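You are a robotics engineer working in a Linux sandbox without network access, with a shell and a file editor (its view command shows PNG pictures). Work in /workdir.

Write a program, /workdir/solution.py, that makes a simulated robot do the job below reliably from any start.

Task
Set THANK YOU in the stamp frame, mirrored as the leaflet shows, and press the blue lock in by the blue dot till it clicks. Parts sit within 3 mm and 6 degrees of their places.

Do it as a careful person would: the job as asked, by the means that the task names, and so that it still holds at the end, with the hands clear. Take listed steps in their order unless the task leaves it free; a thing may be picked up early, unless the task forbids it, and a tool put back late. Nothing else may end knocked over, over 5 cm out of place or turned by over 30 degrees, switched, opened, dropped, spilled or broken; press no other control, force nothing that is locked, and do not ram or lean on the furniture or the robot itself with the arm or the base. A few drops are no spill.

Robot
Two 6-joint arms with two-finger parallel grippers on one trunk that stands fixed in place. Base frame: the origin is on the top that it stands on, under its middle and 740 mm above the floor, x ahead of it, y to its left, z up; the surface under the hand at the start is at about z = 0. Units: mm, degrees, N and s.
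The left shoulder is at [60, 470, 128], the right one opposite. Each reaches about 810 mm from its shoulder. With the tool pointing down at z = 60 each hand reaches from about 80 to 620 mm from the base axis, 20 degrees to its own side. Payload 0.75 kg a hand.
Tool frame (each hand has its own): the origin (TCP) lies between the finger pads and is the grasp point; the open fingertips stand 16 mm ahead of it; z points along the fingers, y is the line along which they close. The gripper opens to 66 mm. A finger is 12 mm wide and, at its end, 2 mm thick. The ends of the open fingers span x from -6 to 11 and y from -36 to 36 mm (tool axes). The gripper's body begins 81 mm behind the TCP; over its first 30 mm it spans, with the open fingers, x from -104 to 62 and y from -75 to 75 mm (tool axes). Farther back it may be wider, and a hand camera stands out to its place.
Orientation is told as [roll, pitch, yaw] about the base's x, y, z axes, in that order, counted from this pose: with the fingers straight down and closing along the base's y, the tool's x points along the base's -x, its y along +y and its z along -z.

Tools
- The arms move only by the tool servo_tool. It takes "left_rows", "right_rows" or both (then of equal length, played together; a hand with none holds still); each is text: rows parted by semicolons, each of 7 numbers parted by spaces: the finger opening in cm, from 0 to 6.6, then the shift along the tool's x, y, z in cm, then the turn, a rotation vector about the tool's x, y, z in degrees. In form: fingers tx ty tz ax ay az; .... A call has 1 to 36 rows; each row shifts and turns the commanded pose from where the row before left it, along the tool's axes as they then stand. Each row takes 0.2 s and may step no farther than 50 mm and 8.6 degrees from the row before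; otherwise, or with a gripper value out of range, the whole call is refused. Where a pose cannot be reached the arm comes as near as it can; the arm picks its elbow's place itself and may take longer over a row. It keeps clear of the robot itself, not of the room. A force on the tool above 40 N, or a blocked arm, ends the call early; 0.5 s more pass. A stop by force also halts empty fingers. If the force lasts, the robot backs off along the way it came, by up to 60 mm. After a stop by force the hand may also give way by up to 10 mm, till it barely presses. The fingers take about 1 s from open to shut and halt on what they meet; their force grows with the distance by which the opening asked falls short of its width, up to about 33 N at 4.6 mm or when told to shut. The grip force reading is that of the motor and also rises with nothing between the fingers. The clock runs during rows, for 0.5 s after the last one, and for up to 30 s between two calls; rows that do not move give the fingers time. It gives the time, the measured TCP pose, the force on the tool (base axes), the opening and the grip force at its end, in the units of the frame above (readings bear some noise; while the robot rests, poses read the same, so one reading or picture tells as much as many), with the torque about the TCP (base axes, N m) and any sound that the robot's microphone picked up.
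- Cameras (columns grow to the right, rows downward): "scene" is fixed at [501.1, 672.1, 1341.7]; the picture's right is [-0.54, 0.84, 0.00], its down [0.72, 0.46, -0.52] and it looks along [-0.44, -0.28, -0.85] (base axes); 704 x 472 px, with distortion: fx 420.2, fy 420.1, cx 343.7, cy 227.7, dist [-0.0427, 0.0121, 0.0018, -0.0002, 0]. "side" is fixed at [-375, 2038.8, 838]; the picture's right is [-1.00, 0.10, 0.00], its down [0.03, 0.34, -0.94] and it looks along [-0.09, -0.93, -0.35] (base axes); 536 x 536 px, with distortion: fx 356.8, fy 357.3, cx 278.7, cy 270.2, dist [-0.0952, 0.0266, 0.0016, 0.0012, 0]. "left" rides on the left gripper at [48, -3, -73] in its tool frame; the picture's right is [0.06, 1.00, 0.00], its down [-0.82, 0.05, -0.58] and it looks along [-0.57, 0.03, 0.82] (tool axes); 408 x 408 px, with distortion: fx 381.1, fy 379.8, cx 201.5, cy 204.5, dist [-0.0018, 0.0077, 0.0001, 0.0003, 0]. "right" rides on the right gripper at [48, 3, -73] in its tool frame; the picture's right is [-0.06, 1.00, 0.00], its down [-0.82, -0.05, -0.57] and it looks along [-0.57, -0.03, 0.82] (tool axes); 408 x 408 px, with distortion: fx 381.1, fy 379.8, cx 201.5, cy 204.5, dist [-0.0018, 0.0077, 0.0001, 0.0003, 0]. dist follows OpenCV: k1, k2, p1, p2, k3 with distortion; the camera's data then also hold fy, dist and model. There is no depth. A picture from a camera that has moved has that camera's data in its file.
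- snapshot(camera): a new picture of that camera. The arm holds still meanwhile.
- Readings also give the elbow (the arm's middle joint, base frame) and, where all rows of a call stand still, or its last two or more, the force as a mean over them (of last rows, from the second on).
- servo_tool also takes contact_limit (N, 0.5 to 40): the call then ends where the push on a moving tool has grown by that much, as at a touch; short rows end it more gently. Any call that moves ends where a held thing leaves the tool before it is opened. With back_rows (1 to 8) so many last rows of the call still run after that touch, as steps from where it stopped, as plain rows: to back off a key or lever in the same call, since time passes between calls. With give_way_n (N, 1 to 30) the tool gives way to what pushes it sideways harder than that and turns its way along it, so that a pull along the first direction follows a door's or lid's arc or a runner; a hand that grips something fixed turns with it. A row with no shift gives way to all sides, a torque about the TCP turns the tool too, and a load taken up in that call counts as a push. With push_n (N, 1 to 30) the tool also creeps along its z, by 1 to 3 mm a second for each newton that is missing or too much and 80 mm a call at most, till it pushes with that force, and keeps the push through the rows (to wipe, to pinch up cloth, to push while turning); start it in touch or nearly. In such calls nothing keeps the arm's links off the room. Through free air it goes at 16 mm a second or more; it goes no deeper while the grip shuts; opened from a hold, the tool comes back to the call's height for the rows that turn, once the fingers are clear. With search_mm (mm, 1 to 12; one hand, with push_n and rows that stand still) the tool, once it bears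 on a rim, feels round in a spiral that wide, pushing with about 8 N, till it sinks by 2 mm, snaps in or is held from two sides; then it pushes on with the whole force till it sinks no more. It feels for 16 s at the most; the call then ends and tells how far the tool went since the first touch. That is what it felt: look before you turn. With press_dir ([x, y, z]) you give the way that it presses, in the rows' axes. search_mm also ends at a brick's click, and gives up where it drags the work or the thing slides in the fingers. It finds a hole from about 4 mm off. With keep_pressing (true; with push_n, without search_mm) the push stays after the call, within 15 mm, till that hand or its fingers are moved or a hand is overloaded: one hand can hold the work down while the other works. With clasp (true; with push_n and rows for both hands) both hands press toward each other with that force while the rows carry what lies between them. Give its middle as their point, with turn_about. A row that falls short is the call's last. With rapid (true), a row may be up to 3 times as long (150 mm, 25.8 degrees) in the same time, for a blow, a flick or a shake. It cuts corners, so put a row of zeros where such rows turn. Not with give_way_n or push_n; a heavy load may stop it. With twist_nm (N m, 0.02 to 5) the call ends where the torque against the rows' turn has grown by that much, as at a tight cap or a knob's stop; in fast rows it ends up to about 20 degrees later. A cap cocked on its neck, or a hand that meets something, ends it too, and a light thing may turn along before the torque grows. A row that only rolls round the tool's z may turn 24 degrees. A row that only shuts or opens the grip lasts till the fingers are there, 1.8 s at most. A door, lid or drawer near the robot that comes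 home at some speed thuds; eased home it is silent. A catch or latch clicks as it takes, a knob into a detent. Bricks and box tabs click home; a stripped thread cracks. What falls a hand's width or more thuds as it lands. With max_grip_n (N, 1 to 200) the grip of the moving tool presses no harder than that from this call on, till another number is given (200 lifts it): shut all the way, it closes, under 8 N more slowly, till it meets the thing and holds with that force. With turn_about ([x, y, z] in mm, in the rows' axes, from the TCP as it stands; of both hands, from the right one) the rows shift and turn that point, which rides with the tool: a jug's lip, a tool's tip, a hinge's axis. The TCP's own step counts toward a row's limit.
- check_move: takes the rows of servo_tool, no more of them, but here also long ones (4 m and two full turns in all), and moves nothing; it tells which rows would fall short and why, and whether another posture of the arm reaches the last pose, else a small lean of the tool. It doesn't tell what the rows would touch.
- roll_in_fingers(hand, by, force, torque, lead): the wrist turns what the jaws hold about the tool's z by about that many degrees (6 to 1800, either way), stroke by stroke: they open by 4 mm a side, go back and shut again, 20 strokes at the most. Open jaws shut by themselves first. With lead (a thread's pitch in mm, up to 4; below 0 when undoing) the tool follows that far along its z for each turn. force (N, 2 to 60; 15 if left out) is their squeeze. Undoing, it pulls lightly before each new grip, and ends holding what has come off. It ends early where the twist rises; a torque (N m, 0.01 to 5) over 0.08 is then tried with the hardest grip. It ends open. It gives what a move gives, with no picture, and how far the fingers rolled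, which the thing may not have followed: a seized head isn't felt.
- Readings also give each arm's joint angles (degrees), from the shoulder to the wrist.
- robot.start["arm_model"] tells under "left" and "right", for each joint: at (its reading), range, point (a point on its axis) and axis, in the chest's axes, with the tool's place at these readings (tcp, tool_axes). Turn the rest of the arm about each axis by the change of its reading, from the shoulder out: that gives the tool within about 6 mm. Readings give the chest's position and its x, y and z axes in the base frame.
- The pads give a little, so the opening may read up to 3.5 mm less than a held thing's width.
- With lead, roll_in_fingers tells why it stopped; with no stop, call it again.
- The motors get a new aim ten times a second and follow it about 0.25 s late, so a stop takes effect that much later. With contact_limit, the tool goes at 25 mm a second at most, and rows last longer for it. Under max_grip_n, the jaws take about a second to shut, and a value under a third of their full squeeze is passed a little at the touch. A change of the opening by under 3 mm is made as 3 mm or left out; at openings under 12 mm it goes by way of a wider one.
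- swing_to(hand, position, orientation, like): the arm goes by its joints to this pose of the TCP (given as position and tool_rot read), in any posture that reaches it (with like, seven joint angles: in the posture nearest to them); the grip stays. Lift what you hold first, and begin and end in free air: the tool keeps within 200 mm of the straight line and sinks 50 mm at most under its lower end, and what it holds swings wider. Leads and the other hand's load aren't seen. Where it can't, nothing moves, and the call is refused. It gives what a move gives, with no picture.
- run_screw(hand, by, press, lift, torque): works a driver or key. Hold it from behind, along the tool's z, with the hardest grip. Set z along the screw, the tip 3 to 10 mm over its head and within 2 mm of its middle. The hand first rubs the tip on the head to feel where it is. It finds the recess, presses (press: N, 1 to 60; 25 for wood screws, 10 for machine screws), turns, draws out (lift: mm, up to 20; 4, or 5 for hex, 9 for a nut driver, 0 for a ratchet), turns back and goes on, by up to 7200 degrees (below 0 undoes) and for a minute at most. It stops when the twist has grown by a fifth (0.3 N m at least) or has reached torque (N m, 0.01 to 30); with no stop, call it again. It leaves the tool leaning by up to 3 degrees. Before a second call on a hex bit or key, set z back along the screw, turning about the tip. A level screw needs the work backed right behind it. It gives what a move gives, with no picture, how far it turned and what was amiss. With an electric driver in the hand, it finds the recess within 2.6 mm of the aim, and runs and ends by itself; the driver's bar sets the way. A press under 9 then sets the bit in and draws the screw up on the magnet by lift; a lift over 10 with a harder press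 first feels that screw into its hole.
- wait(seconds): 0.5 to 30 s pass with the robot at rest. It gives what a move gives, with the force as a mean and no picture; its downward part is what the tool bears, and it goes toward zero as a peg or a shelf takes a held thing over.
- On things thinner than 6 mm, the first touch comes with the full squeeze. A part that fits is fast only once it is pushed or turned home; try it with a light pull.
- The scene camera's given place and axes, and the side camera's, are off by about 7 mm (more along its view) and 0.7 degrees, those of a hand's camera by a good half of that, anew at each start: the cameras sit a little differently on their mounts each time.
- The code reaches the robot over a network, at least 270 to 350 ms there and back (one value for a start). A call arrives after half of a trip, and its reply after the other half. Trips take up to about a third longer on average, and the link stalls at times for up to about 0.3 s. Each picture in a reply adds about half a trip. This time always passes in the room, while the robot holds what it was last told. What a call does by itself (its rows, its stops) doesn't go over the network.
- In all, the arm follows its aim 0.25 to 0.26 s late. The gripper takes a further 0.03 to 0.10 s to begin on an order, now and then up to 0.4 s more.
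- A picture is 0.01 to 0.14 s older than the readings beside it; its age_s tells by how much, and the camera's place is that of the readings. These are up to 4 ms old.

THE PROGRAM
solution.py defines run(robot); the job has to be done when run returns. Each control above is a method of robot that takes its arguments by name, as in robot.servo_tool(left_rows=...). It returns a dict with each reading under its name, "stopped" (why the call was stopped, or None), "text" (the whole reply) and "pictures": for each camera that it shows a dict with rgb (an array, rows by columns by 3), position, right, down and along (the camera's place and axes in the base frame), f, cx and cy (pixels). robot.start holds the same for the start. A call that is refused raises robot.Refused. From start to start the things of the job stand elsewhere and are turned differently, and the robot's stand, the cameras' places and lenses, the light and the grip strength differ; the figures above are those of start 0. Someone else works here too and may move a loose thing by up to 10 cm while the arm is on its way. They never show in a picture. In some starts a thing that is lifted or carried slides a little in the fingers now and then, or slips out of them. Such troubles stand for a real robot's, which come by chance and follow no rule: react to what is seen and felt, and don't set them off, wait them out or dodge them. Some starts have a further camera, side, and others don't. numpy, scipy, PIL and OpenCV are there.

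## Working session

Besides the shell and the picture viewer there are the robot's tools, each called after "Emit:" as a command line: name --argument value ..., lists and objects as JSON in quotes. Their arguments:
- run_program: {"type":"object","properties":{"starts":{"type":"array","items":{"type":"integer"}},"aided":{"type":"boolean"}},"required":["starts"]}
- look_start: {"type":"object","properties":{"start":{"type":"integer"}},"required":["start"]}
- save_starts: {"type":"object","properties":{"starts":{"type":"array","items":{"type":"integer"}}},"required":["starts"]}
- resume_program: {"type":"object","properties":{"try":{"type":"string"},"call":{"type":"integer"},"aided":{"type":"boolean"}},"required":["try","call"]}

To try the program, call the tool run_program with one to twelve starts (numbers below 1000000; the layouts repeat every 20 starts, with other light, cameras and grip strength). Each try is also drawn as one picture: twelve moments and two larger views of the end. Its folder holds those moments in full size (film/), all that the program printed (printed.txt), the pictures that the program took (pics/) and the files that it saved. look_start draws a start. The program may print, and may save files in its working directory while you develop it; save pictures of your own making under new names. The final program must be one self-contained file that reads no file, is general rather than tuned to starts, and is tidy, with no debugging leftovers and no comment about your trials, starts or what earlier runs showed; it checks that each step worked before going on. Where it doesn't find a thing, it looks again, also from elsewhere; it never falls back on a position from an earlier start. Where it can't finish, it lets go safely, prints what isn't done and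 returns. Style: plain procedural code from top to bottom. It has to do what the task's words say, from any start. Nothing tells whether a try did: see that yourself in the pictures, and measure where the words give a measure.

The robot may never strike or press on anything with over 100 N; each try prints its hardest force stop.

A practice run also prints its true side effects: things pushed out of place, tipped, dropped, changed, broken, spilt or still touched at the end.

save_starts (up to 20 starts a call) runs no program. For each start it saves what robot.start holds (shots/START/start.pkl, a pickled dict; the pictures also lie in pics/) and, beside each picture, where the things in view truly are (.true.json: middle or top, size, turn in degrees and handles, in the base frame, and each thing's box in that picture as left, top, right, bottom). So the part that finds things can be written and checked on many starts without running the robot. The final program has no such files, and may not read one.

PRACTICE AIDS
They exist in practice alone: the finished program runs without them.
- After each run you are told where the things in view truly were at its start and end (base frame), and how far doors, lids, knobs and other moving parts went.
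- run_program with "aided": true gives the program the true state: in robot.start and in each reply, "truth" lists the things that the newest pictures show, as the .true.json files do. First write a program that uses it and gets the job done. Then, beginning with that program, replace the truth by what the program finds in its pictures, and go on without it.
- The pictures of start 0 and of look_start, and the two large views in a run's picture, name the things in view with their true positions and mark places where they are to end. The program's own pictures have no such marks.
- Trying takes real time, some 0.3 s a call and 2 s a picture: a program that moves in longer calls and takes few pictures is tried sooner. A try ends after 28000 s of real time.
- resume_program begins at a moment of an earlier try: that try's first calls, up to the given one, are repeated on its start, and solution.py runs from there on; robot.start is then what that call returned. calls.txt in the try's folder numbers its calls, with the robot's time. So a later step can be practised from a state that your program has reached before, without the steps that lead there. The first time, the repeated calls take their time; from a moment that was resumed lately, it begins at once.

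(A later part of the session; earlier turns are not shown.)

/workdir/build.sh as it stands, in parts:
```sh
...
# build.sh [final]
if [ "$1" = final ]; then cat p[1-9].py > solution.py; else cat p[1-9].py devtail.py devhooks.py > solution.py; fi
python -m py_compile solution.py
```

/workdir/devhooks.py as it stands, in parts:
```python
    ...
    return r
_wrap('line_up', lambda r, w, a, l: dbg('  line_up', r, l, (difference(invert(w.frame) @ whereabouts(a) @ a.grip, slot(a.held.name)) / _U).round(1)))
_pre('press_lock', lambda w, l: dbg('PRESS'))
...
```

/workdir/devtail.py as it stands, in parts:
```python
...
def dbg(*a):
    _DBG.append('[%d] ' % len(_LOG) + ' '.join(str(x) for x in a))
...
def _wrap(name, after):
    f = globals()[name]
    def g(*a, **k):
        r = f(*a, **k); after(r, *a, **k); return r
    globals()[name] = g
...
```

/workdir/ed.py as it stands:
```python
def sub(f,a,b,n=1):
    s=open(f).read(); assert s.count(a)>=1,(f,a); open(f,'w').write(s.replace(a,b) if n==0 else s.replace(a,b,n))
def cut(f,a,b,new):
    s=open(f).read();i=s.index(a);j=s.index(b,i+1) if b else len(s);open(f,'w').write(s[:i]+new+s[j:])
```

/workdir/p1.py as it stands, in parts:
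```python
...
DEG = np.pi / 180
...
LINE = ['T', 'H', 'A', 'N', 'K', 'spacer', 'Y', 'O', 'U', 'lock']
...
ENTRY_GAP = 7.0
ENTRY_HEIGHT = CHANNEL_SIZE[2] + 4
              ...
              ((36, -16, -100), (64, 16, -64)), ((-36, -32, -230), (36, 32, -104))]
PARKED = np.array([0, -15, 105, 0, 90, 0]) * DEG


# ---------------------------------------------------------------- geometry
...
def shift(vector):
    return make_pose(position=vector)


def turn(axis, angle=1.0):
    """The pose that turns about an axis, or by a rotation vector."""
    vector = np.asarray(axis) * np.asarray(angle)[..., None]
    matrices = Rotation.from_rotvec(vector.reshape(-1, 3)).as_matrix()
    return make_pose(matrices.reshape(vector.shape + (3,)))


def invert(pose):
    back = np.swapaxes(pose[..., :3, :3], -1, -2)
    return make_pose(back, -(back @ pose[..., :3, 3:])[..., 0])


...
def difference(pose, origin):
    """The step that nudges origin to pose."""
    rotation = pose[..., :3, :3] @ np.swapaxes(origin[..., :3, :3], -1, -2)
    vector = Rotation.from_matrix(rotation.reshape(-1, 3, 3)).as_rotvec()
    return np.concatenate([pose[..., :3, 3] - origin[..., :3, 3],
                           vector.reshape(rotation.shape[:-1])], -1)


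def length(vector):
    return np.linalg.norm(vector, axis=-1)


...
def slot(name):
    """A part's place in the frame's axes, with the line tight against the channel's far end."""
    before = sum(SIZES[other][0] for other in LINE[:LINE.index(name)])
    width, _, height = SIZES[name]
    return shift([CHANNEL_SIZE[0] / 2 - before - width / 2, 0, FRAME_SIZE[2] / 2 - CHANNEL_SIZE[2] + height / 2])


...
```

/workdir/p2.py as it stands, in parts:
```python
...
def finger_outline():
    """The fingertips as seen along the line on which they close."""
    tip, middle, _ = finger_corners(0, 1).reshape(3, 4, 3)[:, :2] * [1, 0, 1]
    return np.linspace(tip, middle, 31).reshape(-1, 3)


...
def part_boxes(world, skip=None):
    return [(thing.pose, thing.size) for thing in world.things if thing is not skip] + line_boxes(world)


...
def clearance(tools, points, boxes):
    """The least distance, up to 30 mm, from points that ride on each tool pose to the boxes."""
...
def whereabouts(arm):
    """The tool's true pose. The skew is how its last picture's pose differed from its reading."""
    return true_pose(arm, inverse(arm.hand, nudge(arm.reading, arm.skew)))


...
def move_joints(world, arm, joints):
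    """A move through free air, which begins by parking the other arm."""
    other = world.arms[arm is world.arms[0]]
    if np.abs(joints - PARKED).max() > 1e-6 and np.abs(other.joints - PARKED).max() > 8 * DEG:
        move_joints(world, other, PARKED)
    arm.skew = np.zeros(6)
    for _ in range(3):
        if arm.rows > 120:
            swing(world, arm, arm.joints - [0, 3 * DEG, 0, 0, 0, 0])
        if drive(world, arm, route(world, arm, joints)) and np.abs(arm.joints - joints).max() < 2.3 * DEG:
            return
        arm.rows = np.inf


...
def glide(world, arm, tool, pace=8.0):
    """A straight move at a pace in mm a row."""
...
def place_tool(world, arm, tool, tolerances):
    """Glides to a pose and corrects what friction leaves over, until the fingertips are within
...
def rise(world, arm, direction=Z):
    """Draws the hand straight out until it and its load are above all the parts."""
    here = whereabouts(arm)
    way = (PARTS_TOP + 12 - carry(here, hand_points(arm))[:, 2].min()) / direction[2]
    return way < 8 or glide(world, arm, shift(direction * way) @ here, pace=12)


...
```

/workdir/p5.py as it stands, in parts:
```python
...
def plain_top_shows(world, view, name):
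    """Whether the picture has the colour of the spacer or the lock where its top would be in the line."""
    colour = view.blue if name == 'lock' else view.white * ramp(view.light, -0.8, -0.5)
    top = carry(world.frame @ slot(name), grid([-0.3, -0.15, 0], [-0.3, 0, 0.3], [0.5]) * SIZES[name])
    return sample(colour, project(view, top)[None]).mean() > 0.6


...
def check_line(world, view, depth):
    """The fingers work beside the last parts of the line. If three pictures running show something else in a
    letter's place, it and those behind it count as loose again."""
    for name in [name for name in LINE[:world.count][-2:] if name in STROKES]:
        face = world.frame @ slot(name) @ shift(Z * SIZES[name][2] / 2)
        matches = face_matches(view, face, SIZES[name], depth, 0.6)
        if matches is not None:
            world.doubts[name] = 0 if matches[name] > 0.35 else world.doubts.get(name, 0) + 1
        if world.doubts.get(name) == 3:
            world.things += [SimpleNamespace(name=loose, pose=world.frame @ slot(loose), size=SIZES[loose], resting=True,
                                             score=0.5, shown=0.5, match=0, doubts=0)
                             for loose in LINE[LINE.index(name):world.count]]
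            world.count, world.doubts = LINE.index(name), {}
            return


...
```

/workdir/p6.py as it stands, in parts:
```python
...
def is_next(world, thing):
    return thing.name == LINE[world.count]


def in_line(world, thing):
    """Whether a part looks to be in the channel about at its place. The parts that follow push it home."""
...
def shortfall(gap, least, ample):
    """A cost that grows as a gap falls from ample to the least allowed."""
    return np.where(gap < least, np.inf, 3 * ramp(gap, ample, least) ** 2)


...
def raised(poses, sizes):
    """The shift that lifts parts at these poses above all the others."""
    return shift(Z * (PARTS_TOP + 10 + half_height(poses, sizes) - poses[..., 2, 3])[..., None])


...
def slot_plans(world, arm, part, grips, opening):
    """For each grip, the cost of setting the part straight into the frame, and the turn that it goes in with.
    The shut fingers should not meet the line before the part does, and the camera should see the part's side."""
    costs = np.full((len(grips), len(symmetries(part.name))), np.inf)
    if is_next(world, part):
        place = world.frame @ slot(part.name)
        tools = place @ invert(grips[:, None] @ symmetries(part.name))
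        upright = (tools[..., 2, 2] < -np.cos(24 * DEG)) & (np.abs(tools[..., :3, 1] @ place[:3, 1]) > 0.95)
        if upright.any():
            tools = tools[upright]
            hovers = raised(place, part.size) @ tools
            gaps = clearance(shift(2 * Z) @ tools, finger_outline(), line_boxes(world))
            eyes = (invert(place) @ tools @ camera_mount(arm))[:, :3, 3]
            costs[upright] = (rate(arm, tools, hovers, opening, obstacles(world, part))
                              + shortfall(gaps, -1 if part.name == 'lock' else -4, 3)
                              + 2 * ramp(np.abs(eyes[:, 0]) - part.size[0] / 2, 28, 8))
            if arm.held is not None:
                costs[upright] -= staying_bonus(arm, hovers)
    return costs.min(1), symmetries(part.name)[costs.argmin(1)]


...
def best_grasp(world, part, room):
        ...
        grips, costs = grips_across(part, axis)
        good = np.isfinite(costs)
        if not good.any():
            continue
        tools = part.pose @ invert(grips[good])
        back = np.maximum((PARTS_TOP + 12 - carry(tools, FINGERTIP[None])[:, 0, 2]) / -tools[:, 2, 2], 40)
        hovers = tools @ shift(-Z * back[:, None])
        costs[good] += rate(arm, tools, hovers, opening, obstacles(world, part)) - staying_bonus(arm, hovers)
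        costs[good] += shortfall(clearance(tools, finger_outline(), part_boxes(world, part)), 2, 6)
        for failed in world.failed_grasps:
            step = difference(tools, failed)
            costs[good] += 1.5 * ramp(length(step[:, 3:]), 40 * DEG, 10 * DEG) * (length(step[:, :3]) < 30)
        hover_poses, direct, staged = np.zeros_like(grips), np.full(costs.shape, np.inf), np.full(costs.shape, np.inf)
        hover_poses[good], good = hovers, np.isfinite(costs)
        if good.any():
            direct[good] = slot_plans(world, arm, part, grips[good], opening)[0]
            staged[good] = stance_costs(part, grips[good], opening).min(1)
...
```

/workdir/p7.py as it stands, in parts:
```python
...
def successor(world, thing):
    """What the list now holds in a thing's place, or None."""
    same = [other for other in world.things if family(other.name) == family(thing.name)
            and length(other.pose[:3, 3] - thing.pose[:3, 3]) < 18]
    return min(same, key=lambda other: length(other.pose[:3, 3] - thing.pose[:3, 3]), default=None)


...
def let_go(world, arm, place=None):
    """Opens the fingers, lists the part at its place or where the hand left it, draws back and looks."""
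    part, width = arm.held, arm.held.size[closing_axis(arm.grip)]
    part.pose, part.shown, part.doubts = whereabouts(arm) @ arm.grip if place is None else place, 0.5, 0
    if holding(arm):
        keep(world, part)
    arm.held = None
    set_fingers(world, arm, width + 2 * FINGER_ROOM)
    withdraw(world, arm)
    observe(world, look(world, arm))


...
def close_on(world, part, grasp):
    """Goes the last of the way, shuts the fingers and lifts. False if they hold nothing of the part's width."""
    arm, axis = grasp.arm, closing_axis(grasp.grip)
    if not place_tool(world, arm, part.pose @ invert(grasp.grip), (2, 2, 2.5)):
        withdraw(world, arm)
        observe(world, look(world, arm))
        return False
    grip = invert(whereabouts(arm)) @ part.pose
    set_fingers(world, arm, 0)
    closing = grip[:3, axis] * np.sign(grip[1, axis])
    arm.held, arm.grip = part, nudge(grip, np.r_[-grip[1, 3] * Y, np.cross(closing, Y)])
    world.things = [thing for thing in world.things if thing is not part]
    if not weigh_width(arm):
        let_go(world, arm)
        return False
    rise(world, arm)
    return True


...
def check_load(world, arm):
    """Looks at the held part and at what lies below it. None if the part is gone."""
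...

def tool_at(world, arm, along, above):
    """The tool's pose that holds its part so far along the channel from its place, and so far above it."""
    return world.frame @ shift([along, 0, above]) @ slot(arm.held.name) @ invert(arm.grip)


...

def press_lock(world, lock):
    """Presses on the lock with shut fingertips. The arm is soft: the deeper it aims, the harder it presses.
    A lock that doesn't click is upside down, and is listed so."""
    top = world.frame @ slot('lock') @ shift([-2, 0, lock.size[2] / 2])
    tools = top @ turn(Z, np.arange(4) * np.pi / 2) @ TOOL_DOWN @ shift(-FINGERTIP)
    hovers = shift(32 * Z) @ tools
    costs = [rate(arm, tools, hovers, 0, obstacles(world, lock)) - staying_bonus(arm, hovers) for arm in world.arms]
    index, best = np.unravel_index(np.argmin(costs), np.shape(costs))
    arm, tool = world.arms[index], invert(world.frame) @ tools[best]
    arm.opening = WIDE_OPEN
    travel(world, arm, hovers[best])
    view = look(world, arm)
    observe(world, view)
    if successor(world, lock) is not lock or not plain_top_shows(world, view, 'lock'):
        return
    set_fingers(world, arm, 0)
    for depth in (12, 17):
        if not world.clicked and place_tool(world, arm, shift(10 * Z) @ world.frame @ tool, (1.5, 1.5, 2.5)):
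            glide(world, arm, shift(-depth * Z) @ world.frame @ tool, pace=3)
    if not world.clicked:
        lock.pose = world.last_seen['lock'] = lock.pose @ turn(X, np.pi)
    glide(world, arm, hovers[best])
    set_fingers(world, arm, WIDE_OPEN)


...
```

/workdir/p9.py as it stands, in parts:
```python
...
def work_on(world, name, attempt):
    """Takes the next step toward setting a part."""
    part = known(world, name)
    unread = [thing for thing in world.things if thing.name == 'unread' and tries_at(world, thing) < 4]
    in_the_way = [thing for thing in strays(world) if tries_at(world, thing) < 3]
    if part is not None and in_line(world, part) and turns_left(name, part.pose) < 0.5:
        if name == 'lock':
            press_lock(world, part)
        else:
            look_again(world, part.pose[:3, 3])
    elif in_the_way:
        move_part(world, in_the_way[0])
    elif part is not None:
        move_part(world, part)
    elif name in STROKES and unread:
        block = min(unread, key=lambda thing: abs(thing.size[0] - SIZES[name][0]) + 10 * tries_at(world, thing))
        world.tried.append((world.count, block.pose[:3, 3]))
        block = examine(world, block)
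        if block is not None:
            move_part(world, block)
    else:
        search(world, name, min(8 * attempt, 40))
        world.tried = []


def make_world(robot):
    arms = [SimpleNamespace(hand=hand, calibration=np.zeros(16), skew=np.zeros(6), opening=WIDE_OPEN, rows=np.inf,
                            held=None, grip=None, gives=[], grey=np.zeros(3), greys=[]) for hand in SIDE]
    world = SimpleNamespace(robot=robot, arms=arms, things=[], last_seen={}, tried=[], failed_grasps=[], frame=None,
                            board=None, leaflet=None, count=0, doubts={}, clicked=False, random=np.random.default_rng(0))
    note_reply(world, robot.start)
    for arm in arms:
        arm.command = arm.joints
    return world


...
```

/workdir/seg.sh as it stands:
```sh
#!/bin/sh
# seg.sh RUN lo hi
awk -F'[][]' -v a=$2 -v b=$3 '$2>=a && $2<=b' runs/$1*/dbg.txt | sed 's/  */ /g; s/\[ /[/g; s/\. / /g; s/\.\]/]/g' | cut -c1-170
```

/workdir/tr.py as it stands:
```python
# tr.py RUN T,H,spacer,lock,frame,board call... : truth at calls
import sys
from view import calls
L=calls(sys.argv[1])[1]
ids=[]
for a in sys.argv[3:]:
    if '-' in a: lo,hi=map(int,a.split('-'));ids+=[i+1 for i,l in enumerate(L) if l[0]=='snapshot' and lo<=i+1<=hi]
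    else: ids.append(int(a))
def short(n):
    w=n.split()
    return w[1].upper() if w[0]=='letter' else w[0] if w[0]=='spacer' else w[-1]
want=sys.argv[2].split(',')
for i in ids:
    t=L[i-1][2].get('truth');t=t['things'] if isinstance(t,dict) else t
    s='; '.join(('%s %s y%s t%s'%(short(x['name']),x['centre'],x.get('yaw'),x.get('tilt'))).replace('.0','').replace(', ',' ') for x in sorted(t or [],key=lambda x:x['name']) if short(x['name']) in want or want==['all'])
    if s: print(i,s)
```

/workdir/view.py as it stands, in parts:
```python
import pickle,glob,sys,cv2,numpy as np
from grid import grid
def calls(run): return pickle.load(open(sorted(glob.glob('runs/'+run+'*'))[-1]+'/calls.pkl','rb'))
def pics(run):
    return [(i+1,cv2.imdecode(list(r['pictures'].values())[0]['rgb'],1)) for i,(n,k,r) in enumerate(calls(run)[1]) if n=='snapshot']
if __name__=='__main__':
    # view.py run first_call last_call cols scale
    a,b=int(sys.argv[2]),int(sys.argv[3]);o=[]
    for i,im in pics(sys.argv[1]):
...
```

View /workdir/v/a.png

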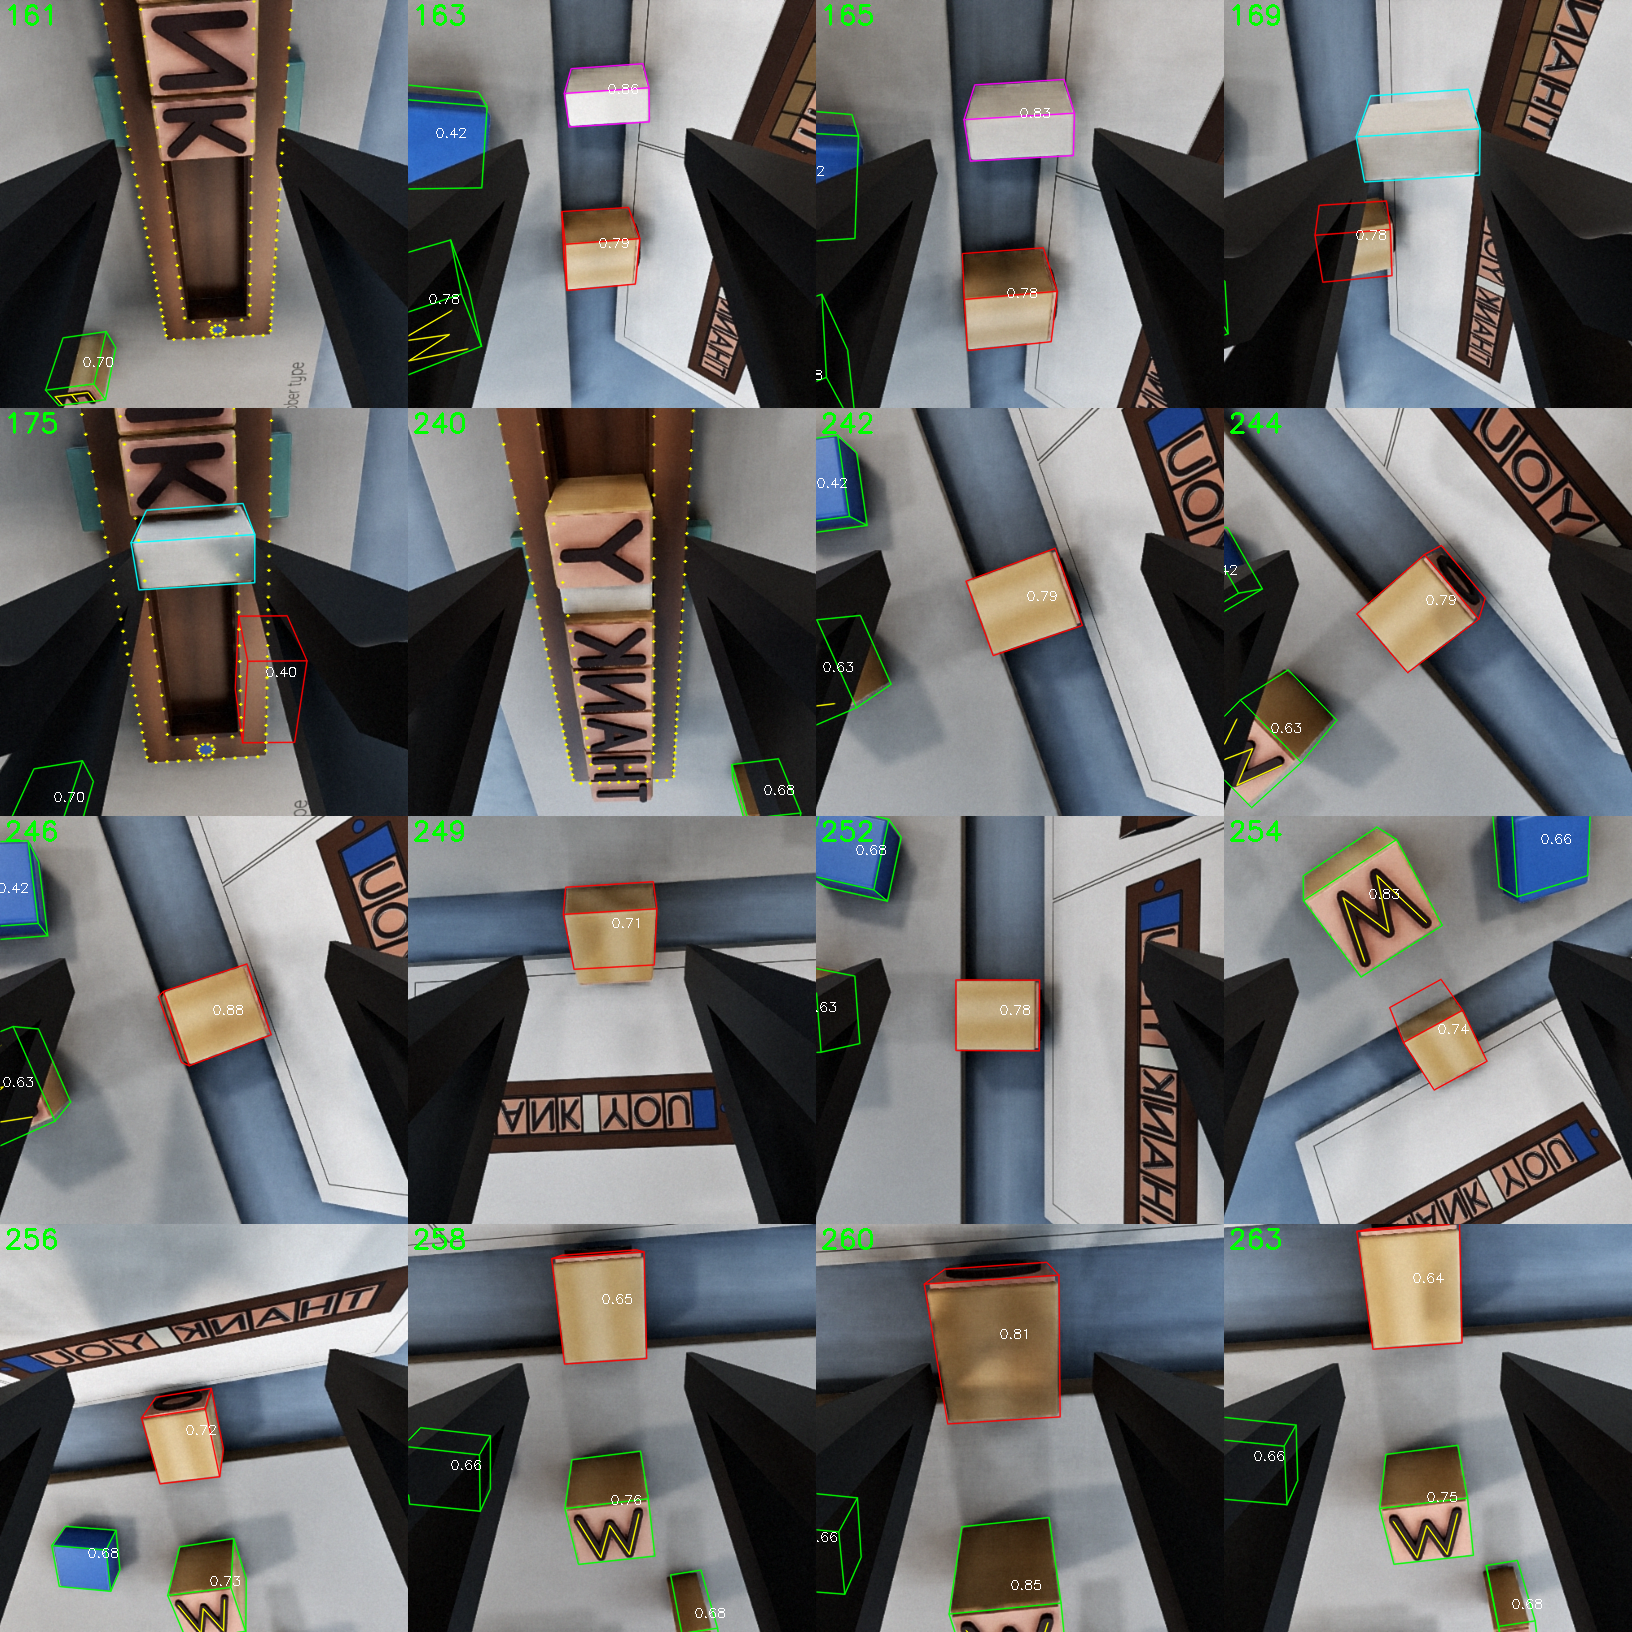

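```bash
cd /workdir && ./seg.sh 017_start55 140 262 | grep -v "stops so far: .*N'\]$" | grep "travel\|swing\|glide\|STOP" | cut -c1-130; python tr.py 017_start55 O,W 160 242 250 256 263 336 345 352 358 366 378
```

```text
[140] glide [287 -0 45] miss [-0.7 1.8 0.3 0.7 0.3 0.1] F [-2 8 4]
[142] glide [286 0 70] miss [-2.2 -0.9 1 -0.2 -0.1 -0 ] F [3 -6 -6]
[144] travel left [0 -15 105 0 90 0] err [-0.1 -0.3 0 -0.1 0.3 -0.1] tcp [339 469 235]
[145] travel right [67 14 100 -0 68 -115] err [0 0.2 -0.5 -0.2 0.3 0 ] tcp [215 -102 87]
[147] glide [222 -100 50] miss [-0.5 0.2 -0.3 -0 0 0.4] F [1 3 7]
[149] glide [221 -100 32] miss [1.2 -0.4 -0.6 -0.1 -0.2 -0.1] F [1 3 7]
[151] glide [222 -101 90] miss [-0.1 0.2 -0.2 0.3 0 0 ] F [-0 -1 -9]
[153] travel right [66 44 47 -0 91 -25] err [0 0.1 -0 0.1 -0.1 -0 ] tcp [280 29 98]
[155] glide [287 29 62] miss [0.4 -0.8 -1.4 -0 -0 -0.3] F [2 7 6]
[157] glide [286 29 47] miss [0 -1.2 -2.9 -0.3 0.1 -0 ] F [4 6 6]
[158] glide [286 20 45] miss [-0.3 0.9 0.1 0.4 0.2 0.3] F [12 30 1]
[160] glide [286 20 70] miss [1.9 1.3 -1.4 -0.3 0.1 -0.1] F [-2 -3 -10]
[162] travel right [53 49 44 -20 72 140] err [0 0.4 -0.5 -0.1 0 -0.1] tcp [485 -18 77]
[164] glide [511 -17 41] miss [-0.8 0.1 -2.4 -0.1 0.3 0.2] F [-3 -1 4]
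[166] glide [518 -17 27] miss [0.8 0.9 1.7 0.3 -0.3 0.1] F [-12 -14 2]
[168] glide [520 -16 93] miss [-0 0.5 -4.8 -0.3 0.1 -0.2] F [-21 -26 -6]
[171] swing right err [0 3.9 -1.7 0 1.2 -0.1]
[173] swing right err [0 3.4 -0.6 0 0.5 0 ]
[174] travel right [68 63 11 -2 113 -24] err [0 -1.1 6.6 0 -3.2 -0 ] tcp [278 42 76]
[176] swing right err [0 2.1 1.7 0 -0.9 -0 ]
[177] servo_tool STOPPED stopped in row 23 (right hand): the force on the tool passed its limit at 40 N (the readings are from aft
[178] swing right err [-0 3 0.1 -0.2 0.1 -0 ]
[179] servo_tool STOPPED stopped in row 4 (right hand): the force on the tool passed its limit at 40 N (the readings are from afte
[180] swing right err [0 3.1 -0.1 -0.2 0.2 -0.1]
[181] servo_tool STOPPED stopped in row 7 (right hand): the force on the tool passed its limit at 40 N (the readings are from afte
[181] travel right [54 53 32 10 87 132] err [0 -0.3 0.4 -0.2 -0.1 0.2] tcp [388 35 93]
[183] swing right err [-0 3 0 0 0 -0]
[184] travel right [53 46 43 5 87 132] err [-0.1 -0.3 0.6 -0.1 -0.2 -0.1] tcp [388 -5 95]
[186] glide [393 4 38] miss [0.7 -0.5 -0.8 -0.2 -0.1 0.3] F [5 6 6]
[187] glide [393 4 28] miss [0.9 2.1 6.4 0.4 -0.4 0.2] F [9 10 17]
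[188] glide [393 4 26] miss [0.9 2.9 7.9 0.9 -0.2 -0.4] F [13 17 18]
[189] glide [393 4 25] miss [1.6 3.7 9 1.1 -0.8 0.1] F [12 15 21]
[191] glide [393 -3 71] miss [2.3 0.4 0.4 -0.1 -0.2 -0 ] F [-4 -4 -10]
[193] travel right [55 56 27 0 98 134] err [-0 0.3 -0.6 0.1 0.2 0.1] tcp [389 3 84]
[195] servo_tool STOPPED stopped in row 6 (right hand): the force on the tool passed its limit at 40 N (the readings are from afte
[195] glide [394 8 48] miss [-0.8 -0.2 -1.3 -0.1 -0.1 0 ] F [-12 -19 -4]
[197] glide [394 7 34] miss [1.3 0.3 3.5 0.3 -0.4 -0.1] F [10 15 4]
[198] glide [394 7 34] miss [0.2 -0.7 0.9 -0 -0.1 -0 ] F [-4 -6 -2]
[200] glide [394 7 89] miss [-0.3 1.2 13.2 1.3 -0.8 0.1] F [-11 -15 -3]
[202] swing right err [0 3.2 -1.5 0.1 1.1 -0.1]
[203] travel right [67 49 38 0 95 -24] err [0.1 0 -0.2 0.1 0.3 -0.1] tcp [279 46 99]
[205] glide [287 45 62] miss [1.5 -0.9 0.2 -0 -0.4 -0 ] F [8 20 5]
[206] glide [287 45 62] miss [1.2 -0.6 0.9 -0 -0.2 -0.3] F [-8 -17 -1]
[207] glide [287 45 62] miss [-2.3 1.3 -1.9 0 0.3 0.2] F [-14 -31 -5]
[208] glide [287 45 62] miss [0.1 -2.1 -1.4 -0.7 0.3 0.1] F [-5 -8 -8]
[210] glide [287 46 47] miss [2.1 1.8 10.4 0.9 -1 -0.3] F [9 21 21]
[211] glide [289 48 65] miss [-0.6 -0 -1.5 -0 0.2 0.3] F [-5 -11 -8]
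[212] glide [287 46 62] miss [1.7 -0.2 -0.1 0.1 -0 -0 ] F [-6 -14 -1]
[213] glide [287 46 62] miss [0.8 -0.8 -0.5 -0.2 0.1 0.1] F [1 2 0]
[215] glide [287 47 61] miss [0.2 -0.8 -0.5 -0.1 -0.1 -0.1] F [12 29 1]
[217] glide [286 47 46] miss [0.4 -1 -2 -0.2 0 0.2] F [4 7 8]
[218] glide [286 38 44] miss [-0.7 1.2 0.3 0.3 0.2 0.3] F [11 27 -1]
[220] glide [286 35 71] miss [0.9 0.4 -0.6 0 -0.3 -0 ] F [-2 -4 -9]
[222] travel right [79 39 61 -37 85 -68] err [0.1 0 -0.1 0.1 0.1 0.2] tcp [275 19 118]
[224] travel right [38 13 101 -0 68 23] err [0 -0.1 0 -0.1 -0.1 0.3] tcp [374 -230 87]
[226] glide [375 -228 52] miss [0.2 0.2 0.3 0.2 -0 0.2] F [3 2 7]
[228] glide [376 -228 34] miss [0.3 -1.1 -2.2 -0.1 -0 -0.3] F [2 2 6]
[230] glide [376 -230 89] miss [-0.4 -0 -1 0 -0.2 0 ] F [-1 -1 -11]
[232] travel right [67 55 27 -0 100 156] err [0 -0.5 0.8 0.1 -0.5 -0.1] tcp [280 54 97]
[234] glide [286 59 61] miss [0 -0.4 -1.2 -0 0.1 0 ] F [15 36 3]
[236] glide [286 59 45] miss [-0.2 -0.9 -1.6 -0.2 0.1 -0 ] F [10 23 7]
[237] glide [286 50 43] miss [-0.2 2.7 0.1 0.3 -0.2 -0 ] F [13 31 8]
[239] glide [286 53 70] miss [0.5 0.4 -4.3 -0 0.1 0 ] F [-4 -9 -5]
[241] travel right [34 34 74 28 49 124] err [0.3 0.8 1 -1 -0.7 0.2] tcp [507 -87 73]
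[243] travel right [34 39 63 18 57 154] err [0.4 1.1 0.4 -1.1 -0.2 0.4] tcp [525 -87 70]
[245] travel right [37 27 87 26 31 119] err [0.3 1.2 0.4 -0.7 -0.5 0.3] tcp [494 -85 74]
[247] glide [501 -83 81] miss [-1.8 -0.4 -12.4 -1.5 0.1 0.3] F [13 10 -6]
[248] travel right [46 39 62 -15 67 49] err [0.3 1.2 0.5 -0.7 -0.3 0.7] tcp [491 -92 66]
[250] glide [492 -91 72] miss [-2 3.1 -12.1 -1 0.7 0.4] F [3 2 -7]
[251] travel right [30 41 57 33 68 106] err [0.3 1.2 0 -1.1 -0.4 0.3] tcp [519 -87 91]
[253] travel right [41 31 71 10 65 57] err [0.3 1.5 0 -0.8 -0.1 0.4] tcp [448 -90 80]
[255] travel right [38 49 38 -4 81 -135] err [0.1 0.6 1.5 -0.7 -0.9 0.3] tcp [548 -112 90]
[257] travel right [43 49 41 -6 86 -138] err [0.3 0.1 1 -0.7 -0.5 0.3] tcp [497 -90 73]
[259] glide [513 -89 37] miss [-2.9 -3.1 -14.9 -1.4 0.7 0.6] F [3 3 6]
[261] glide [516 -90 16] miss [-3.1 -2.9 -10.8 -1.1 0.9 -0.2] F [16 14 16]
[262] glide [506 -92 71] miss [-3.9 1.5 -15.5 -0.8 1 0.1] F [-2 -2 -9]
160 O [512 -87 17] y180 t74; W [435 -85 29] y-86 t0
242 O [512 -87 15] y-178 t83; W [435 -85 29] y-86 t0
250 O [512 -87 13] y4 t90; W [435 -85 29] y-86 t0
256 O [512 -87 13] y4 t90; W [435 -85 29] y-86 t0
263 O [512 -87 13] y4 t90; W [433 -86 29] y-86 t0
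336 O [512 -87 13] y4 t90; W [433 -86 29] y-86 t0
345 O [512 -87 13] y4 t90; W [433 -86 29] y-86 t0
352 O [511 -89 13] y4 t90; W [428 -88 29] y-87 t0
358 O [511 -89 13] y4 t90; W [428 -88 29] y-87 t0
366 O [508 -89 12] y23 t90; W [428 -88 29] y-87 t0
378 O [366 -8 25] y90 t90; W [421 -88 29] y-72 t0
```

```bash
cd /workdir && cat runs/01[67]*/dbg.txt | grep travel | python -c "
import sys,re,numpy as np
E=[];J=[]
for l in sys.stdin:
    m=re.findall(r'\[([^\]]*)\]',l);J.append([float(x) for x in m[1].split()]);E.append([float(x) for x in m[2].split()])
E=np.abs(E);print(len(E));
for p in (50,90,95,98,99): print(p,np.percentile(E,p,0).round(1))
for t in ([.7,1.6,1.3,.7,.8,.7],[.6,1.3,1.1,.6,.7,.6],[.8,1.6,1.4,.8,.9,.8]): print((E>t).any(1).mean())
"; for d in runs/01[67]*; do grep travel $d/dbg.txt | python -c "
import sys,re,numpy as np
E=[]
for l in sys.stdin:
    m=re.findall(r'\[([^\]]*)\]',l);E.append([float(x) for x in m[2].split()])
E=np.abs(E);print('$d'[5:],(E>[.7,1.6,1.3,.7,.8,.7]).any(1).sum(),len(E),end=' | ')"; done
```

```text
1744
50 [0.1 0.2 0.2 0.2 0.2 0.2]
90 [0.4 0.7 0.8 0.5 0.5 0.5]
95 [0.6 0.9 1.  0.8 0.7 0.7]
98 [0.9 1.3 1.3 1.2 0.8 0.9]
99 [1.3 1.4 1.5 1.4 0.9 1.3]
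0.10321100917431193
0.13876146788990826
0.07626146788990826
016_start43 2 80 | 016_start44 0 84 | 016_start46 4 84 | 016_start48 0 75 | 017_start47 1 78 | 017_start50 4 74 | 017_start51 3 93 | 017_start52 0 80 | 017_start54 101 334 | 017_start55 32 128 | 017_start56 3 76 | 017_start57 0 98 | 017_start58 10 179 | 017_start59 4 79 | 017_start61 3 81 | 017_start63 13 121 | 
```

```bash
cd /workdir && python - <<'E'
from ed import *
sub('p2.py',"np.abs(arm.joints - joints).max() < 2.3 * DEG:","(np.abs(arm.joints - joints) < JOINT_SLACK).all():")
sub('p1.py',"PARKED = np.array([0, -15, 105, 0, 90, 0]) * DEG\n","PARKED = np.array([0, -15, 105, 0, 90, 0]) * DEG\nJOINT_SLACK = np.array([0.8, 1.6, 1.4, 0.8, 0.9, 0.8]) * DEG\n")
sub('p6.py',"            hovers = raised(place, part.size) @ tools\n            gaps","            hovers = raised(place, part.size) @ shift(-ENTRY_GAP * place[:3, 0]) @ tools\n            gaps")
sub('p6.py',"shortfall(clearance(tools, finger_outline(), part_boxes(world, part)), 2, 6)","1.5 * shortfall(clearance(tools, finger_outline(), part_boxes(world, part)), 2, 9)")
sub('p7.py',"        let_go(world, arm)\n        return False\n    rise(world, arm)\n","        let_go(world, arm)\n        return False\n    rise(world, arm, Z - 0.12 * world.frame[:3, 0] * in_line(world, part))\n")
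sub('p7.py','''"""Goes the last of the way, shuts the fingers and lifts. False if they hold nothing of the part's width."""''','''"""Goes the last of the way, shuts the fingers and lifts, away from the line if the part stood at its end.
    False if they hold nothing of the part's width."""''')
sub('p7.py',"    arm.held = None\n    set_fingers","    arm.held, world.line_seen = None, False\n    set_fingers")
cut('p7.py',"def tool_at(","def press_lock(",'''def tool_at(world, arm, along, above, tip=0.0):
    """The tool's pose that holds its part so far along the channel from its place and so far above it,
    tipped back from the line about its foot."""
    foot = shift(arm.held.size * [0.5, 0, -0.5])
    return world.frame @ shift([along, 0, above]) @ slot(arm.held.name) @ foot @ turn(Y, -tip) @ invert(arm.grip @ foot)


def line_up(world, arm):
    """Holds the part just above the channel and short of the line, and corrects its place until one picture of
    part and frame shows it right. False if the part is gone, has tipped in the fingers, or is no longer the next."""
    for _ in range(3):
        place_tool(world, arm, tool_at(world, arm, -ENTRY_GAP, ENTRY_HEIGHT), (2, 0.8, 2.5))
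        view = check_load(world, arm)
        if view is None or not is_next(world, arm.held):
            return False
        step = difference(invert(world.frame) @ view.tool @ arm.grip, slot(arm.held.name))
        if length(step[3:]) > 12 * DEG:
            return False
        if abs(step[1]) < 1 and length(step[3:]) < 2.5 * DEG and -2 < step[0] + ENTRY_GAP < 3.5:
            break
    return True


def set_in_channel(world, arm):
    """Lowers the held part into the channel and slides it up to the line. The lock has no room for that:
    its foot goes up to the line first, and down along its end. False if the part doesn't go in."""
    is_lock = arm.held.name == 'lock'
    for attempt in range(3):
        if not line_up(world, arm):
            return False
        if is_lock:
            place_tool(world, arm, tool_at(world, arm, 0.5 + attempt, ENTRY_HEIGHT - 1, 3 * DEG), (1.2, 0.8, 2.5))
            glide(world, arm, tool_at(world, arm, 1.5 + attempt, 3, 2 * DEG), pace=3)
        else:
            glide(world, arm, tool_at(world, arm, -ENTRY_GAP, 3), pace=3)
        if difference(whereabouts(arm), tool_at(world, arm, 0, 0))[2] < 10:
            if not is_lock:
                glide(world, arm, tool_at(world, arm, 2, 1), pace=3)
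            return True
        glide(world, arm, shift(8 * Z - 4 * is_lock * world.frame[:3, 0]) @ whereabouts(arm))
    return False


''')
sub('p7.py',"if successor(world, lock) is not lock or not plain_top_shows(world, view, 'lock'):","if not (successor(world, lock) is lock and world.line_seen and plain_top_shows(world, view, 'lock')):")
sub('p7.py',"for depth in (12, 17):","for depth in (12, 15):")
sub('p5.py',"""world.doubts.get(name, 0) + 1
""","""world.doubts.get(name, 0) + 1
            if name == LINE[world.count - 1]:
                world.line_seen = world.doubts[name] == 0
""")
sub('p5.py',"world.count, world.doubts = LINE.index(name), {}","world.count, world.doubts, world.line_seen = LINE.index(name), {}, False")
sub('p9.py',"        if name == 'lock':\n            press_lock","        if name == 'lock' and world.line_seen:\n            press_lock")
sub('p9.py',"count=0, doubts={}, clicked=False, random=np.random.default_rng(0))","count=0, doubts={}, line_seen=False, clicked=False,\n                            random=np.random.default_rng(0))")
sub('devhooks.py',"_wrap('line_up', lambda r, w, a, l: dbg('  line_up', r, l,","_wrap('line_up', lambda r, w, a: dbg('  line_up', r,")
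E
./build.sh
```

```text
(no output)
```

```bash
cd /workdir
cp solution.py data/sol_018.py
```

```text
(no output)
```

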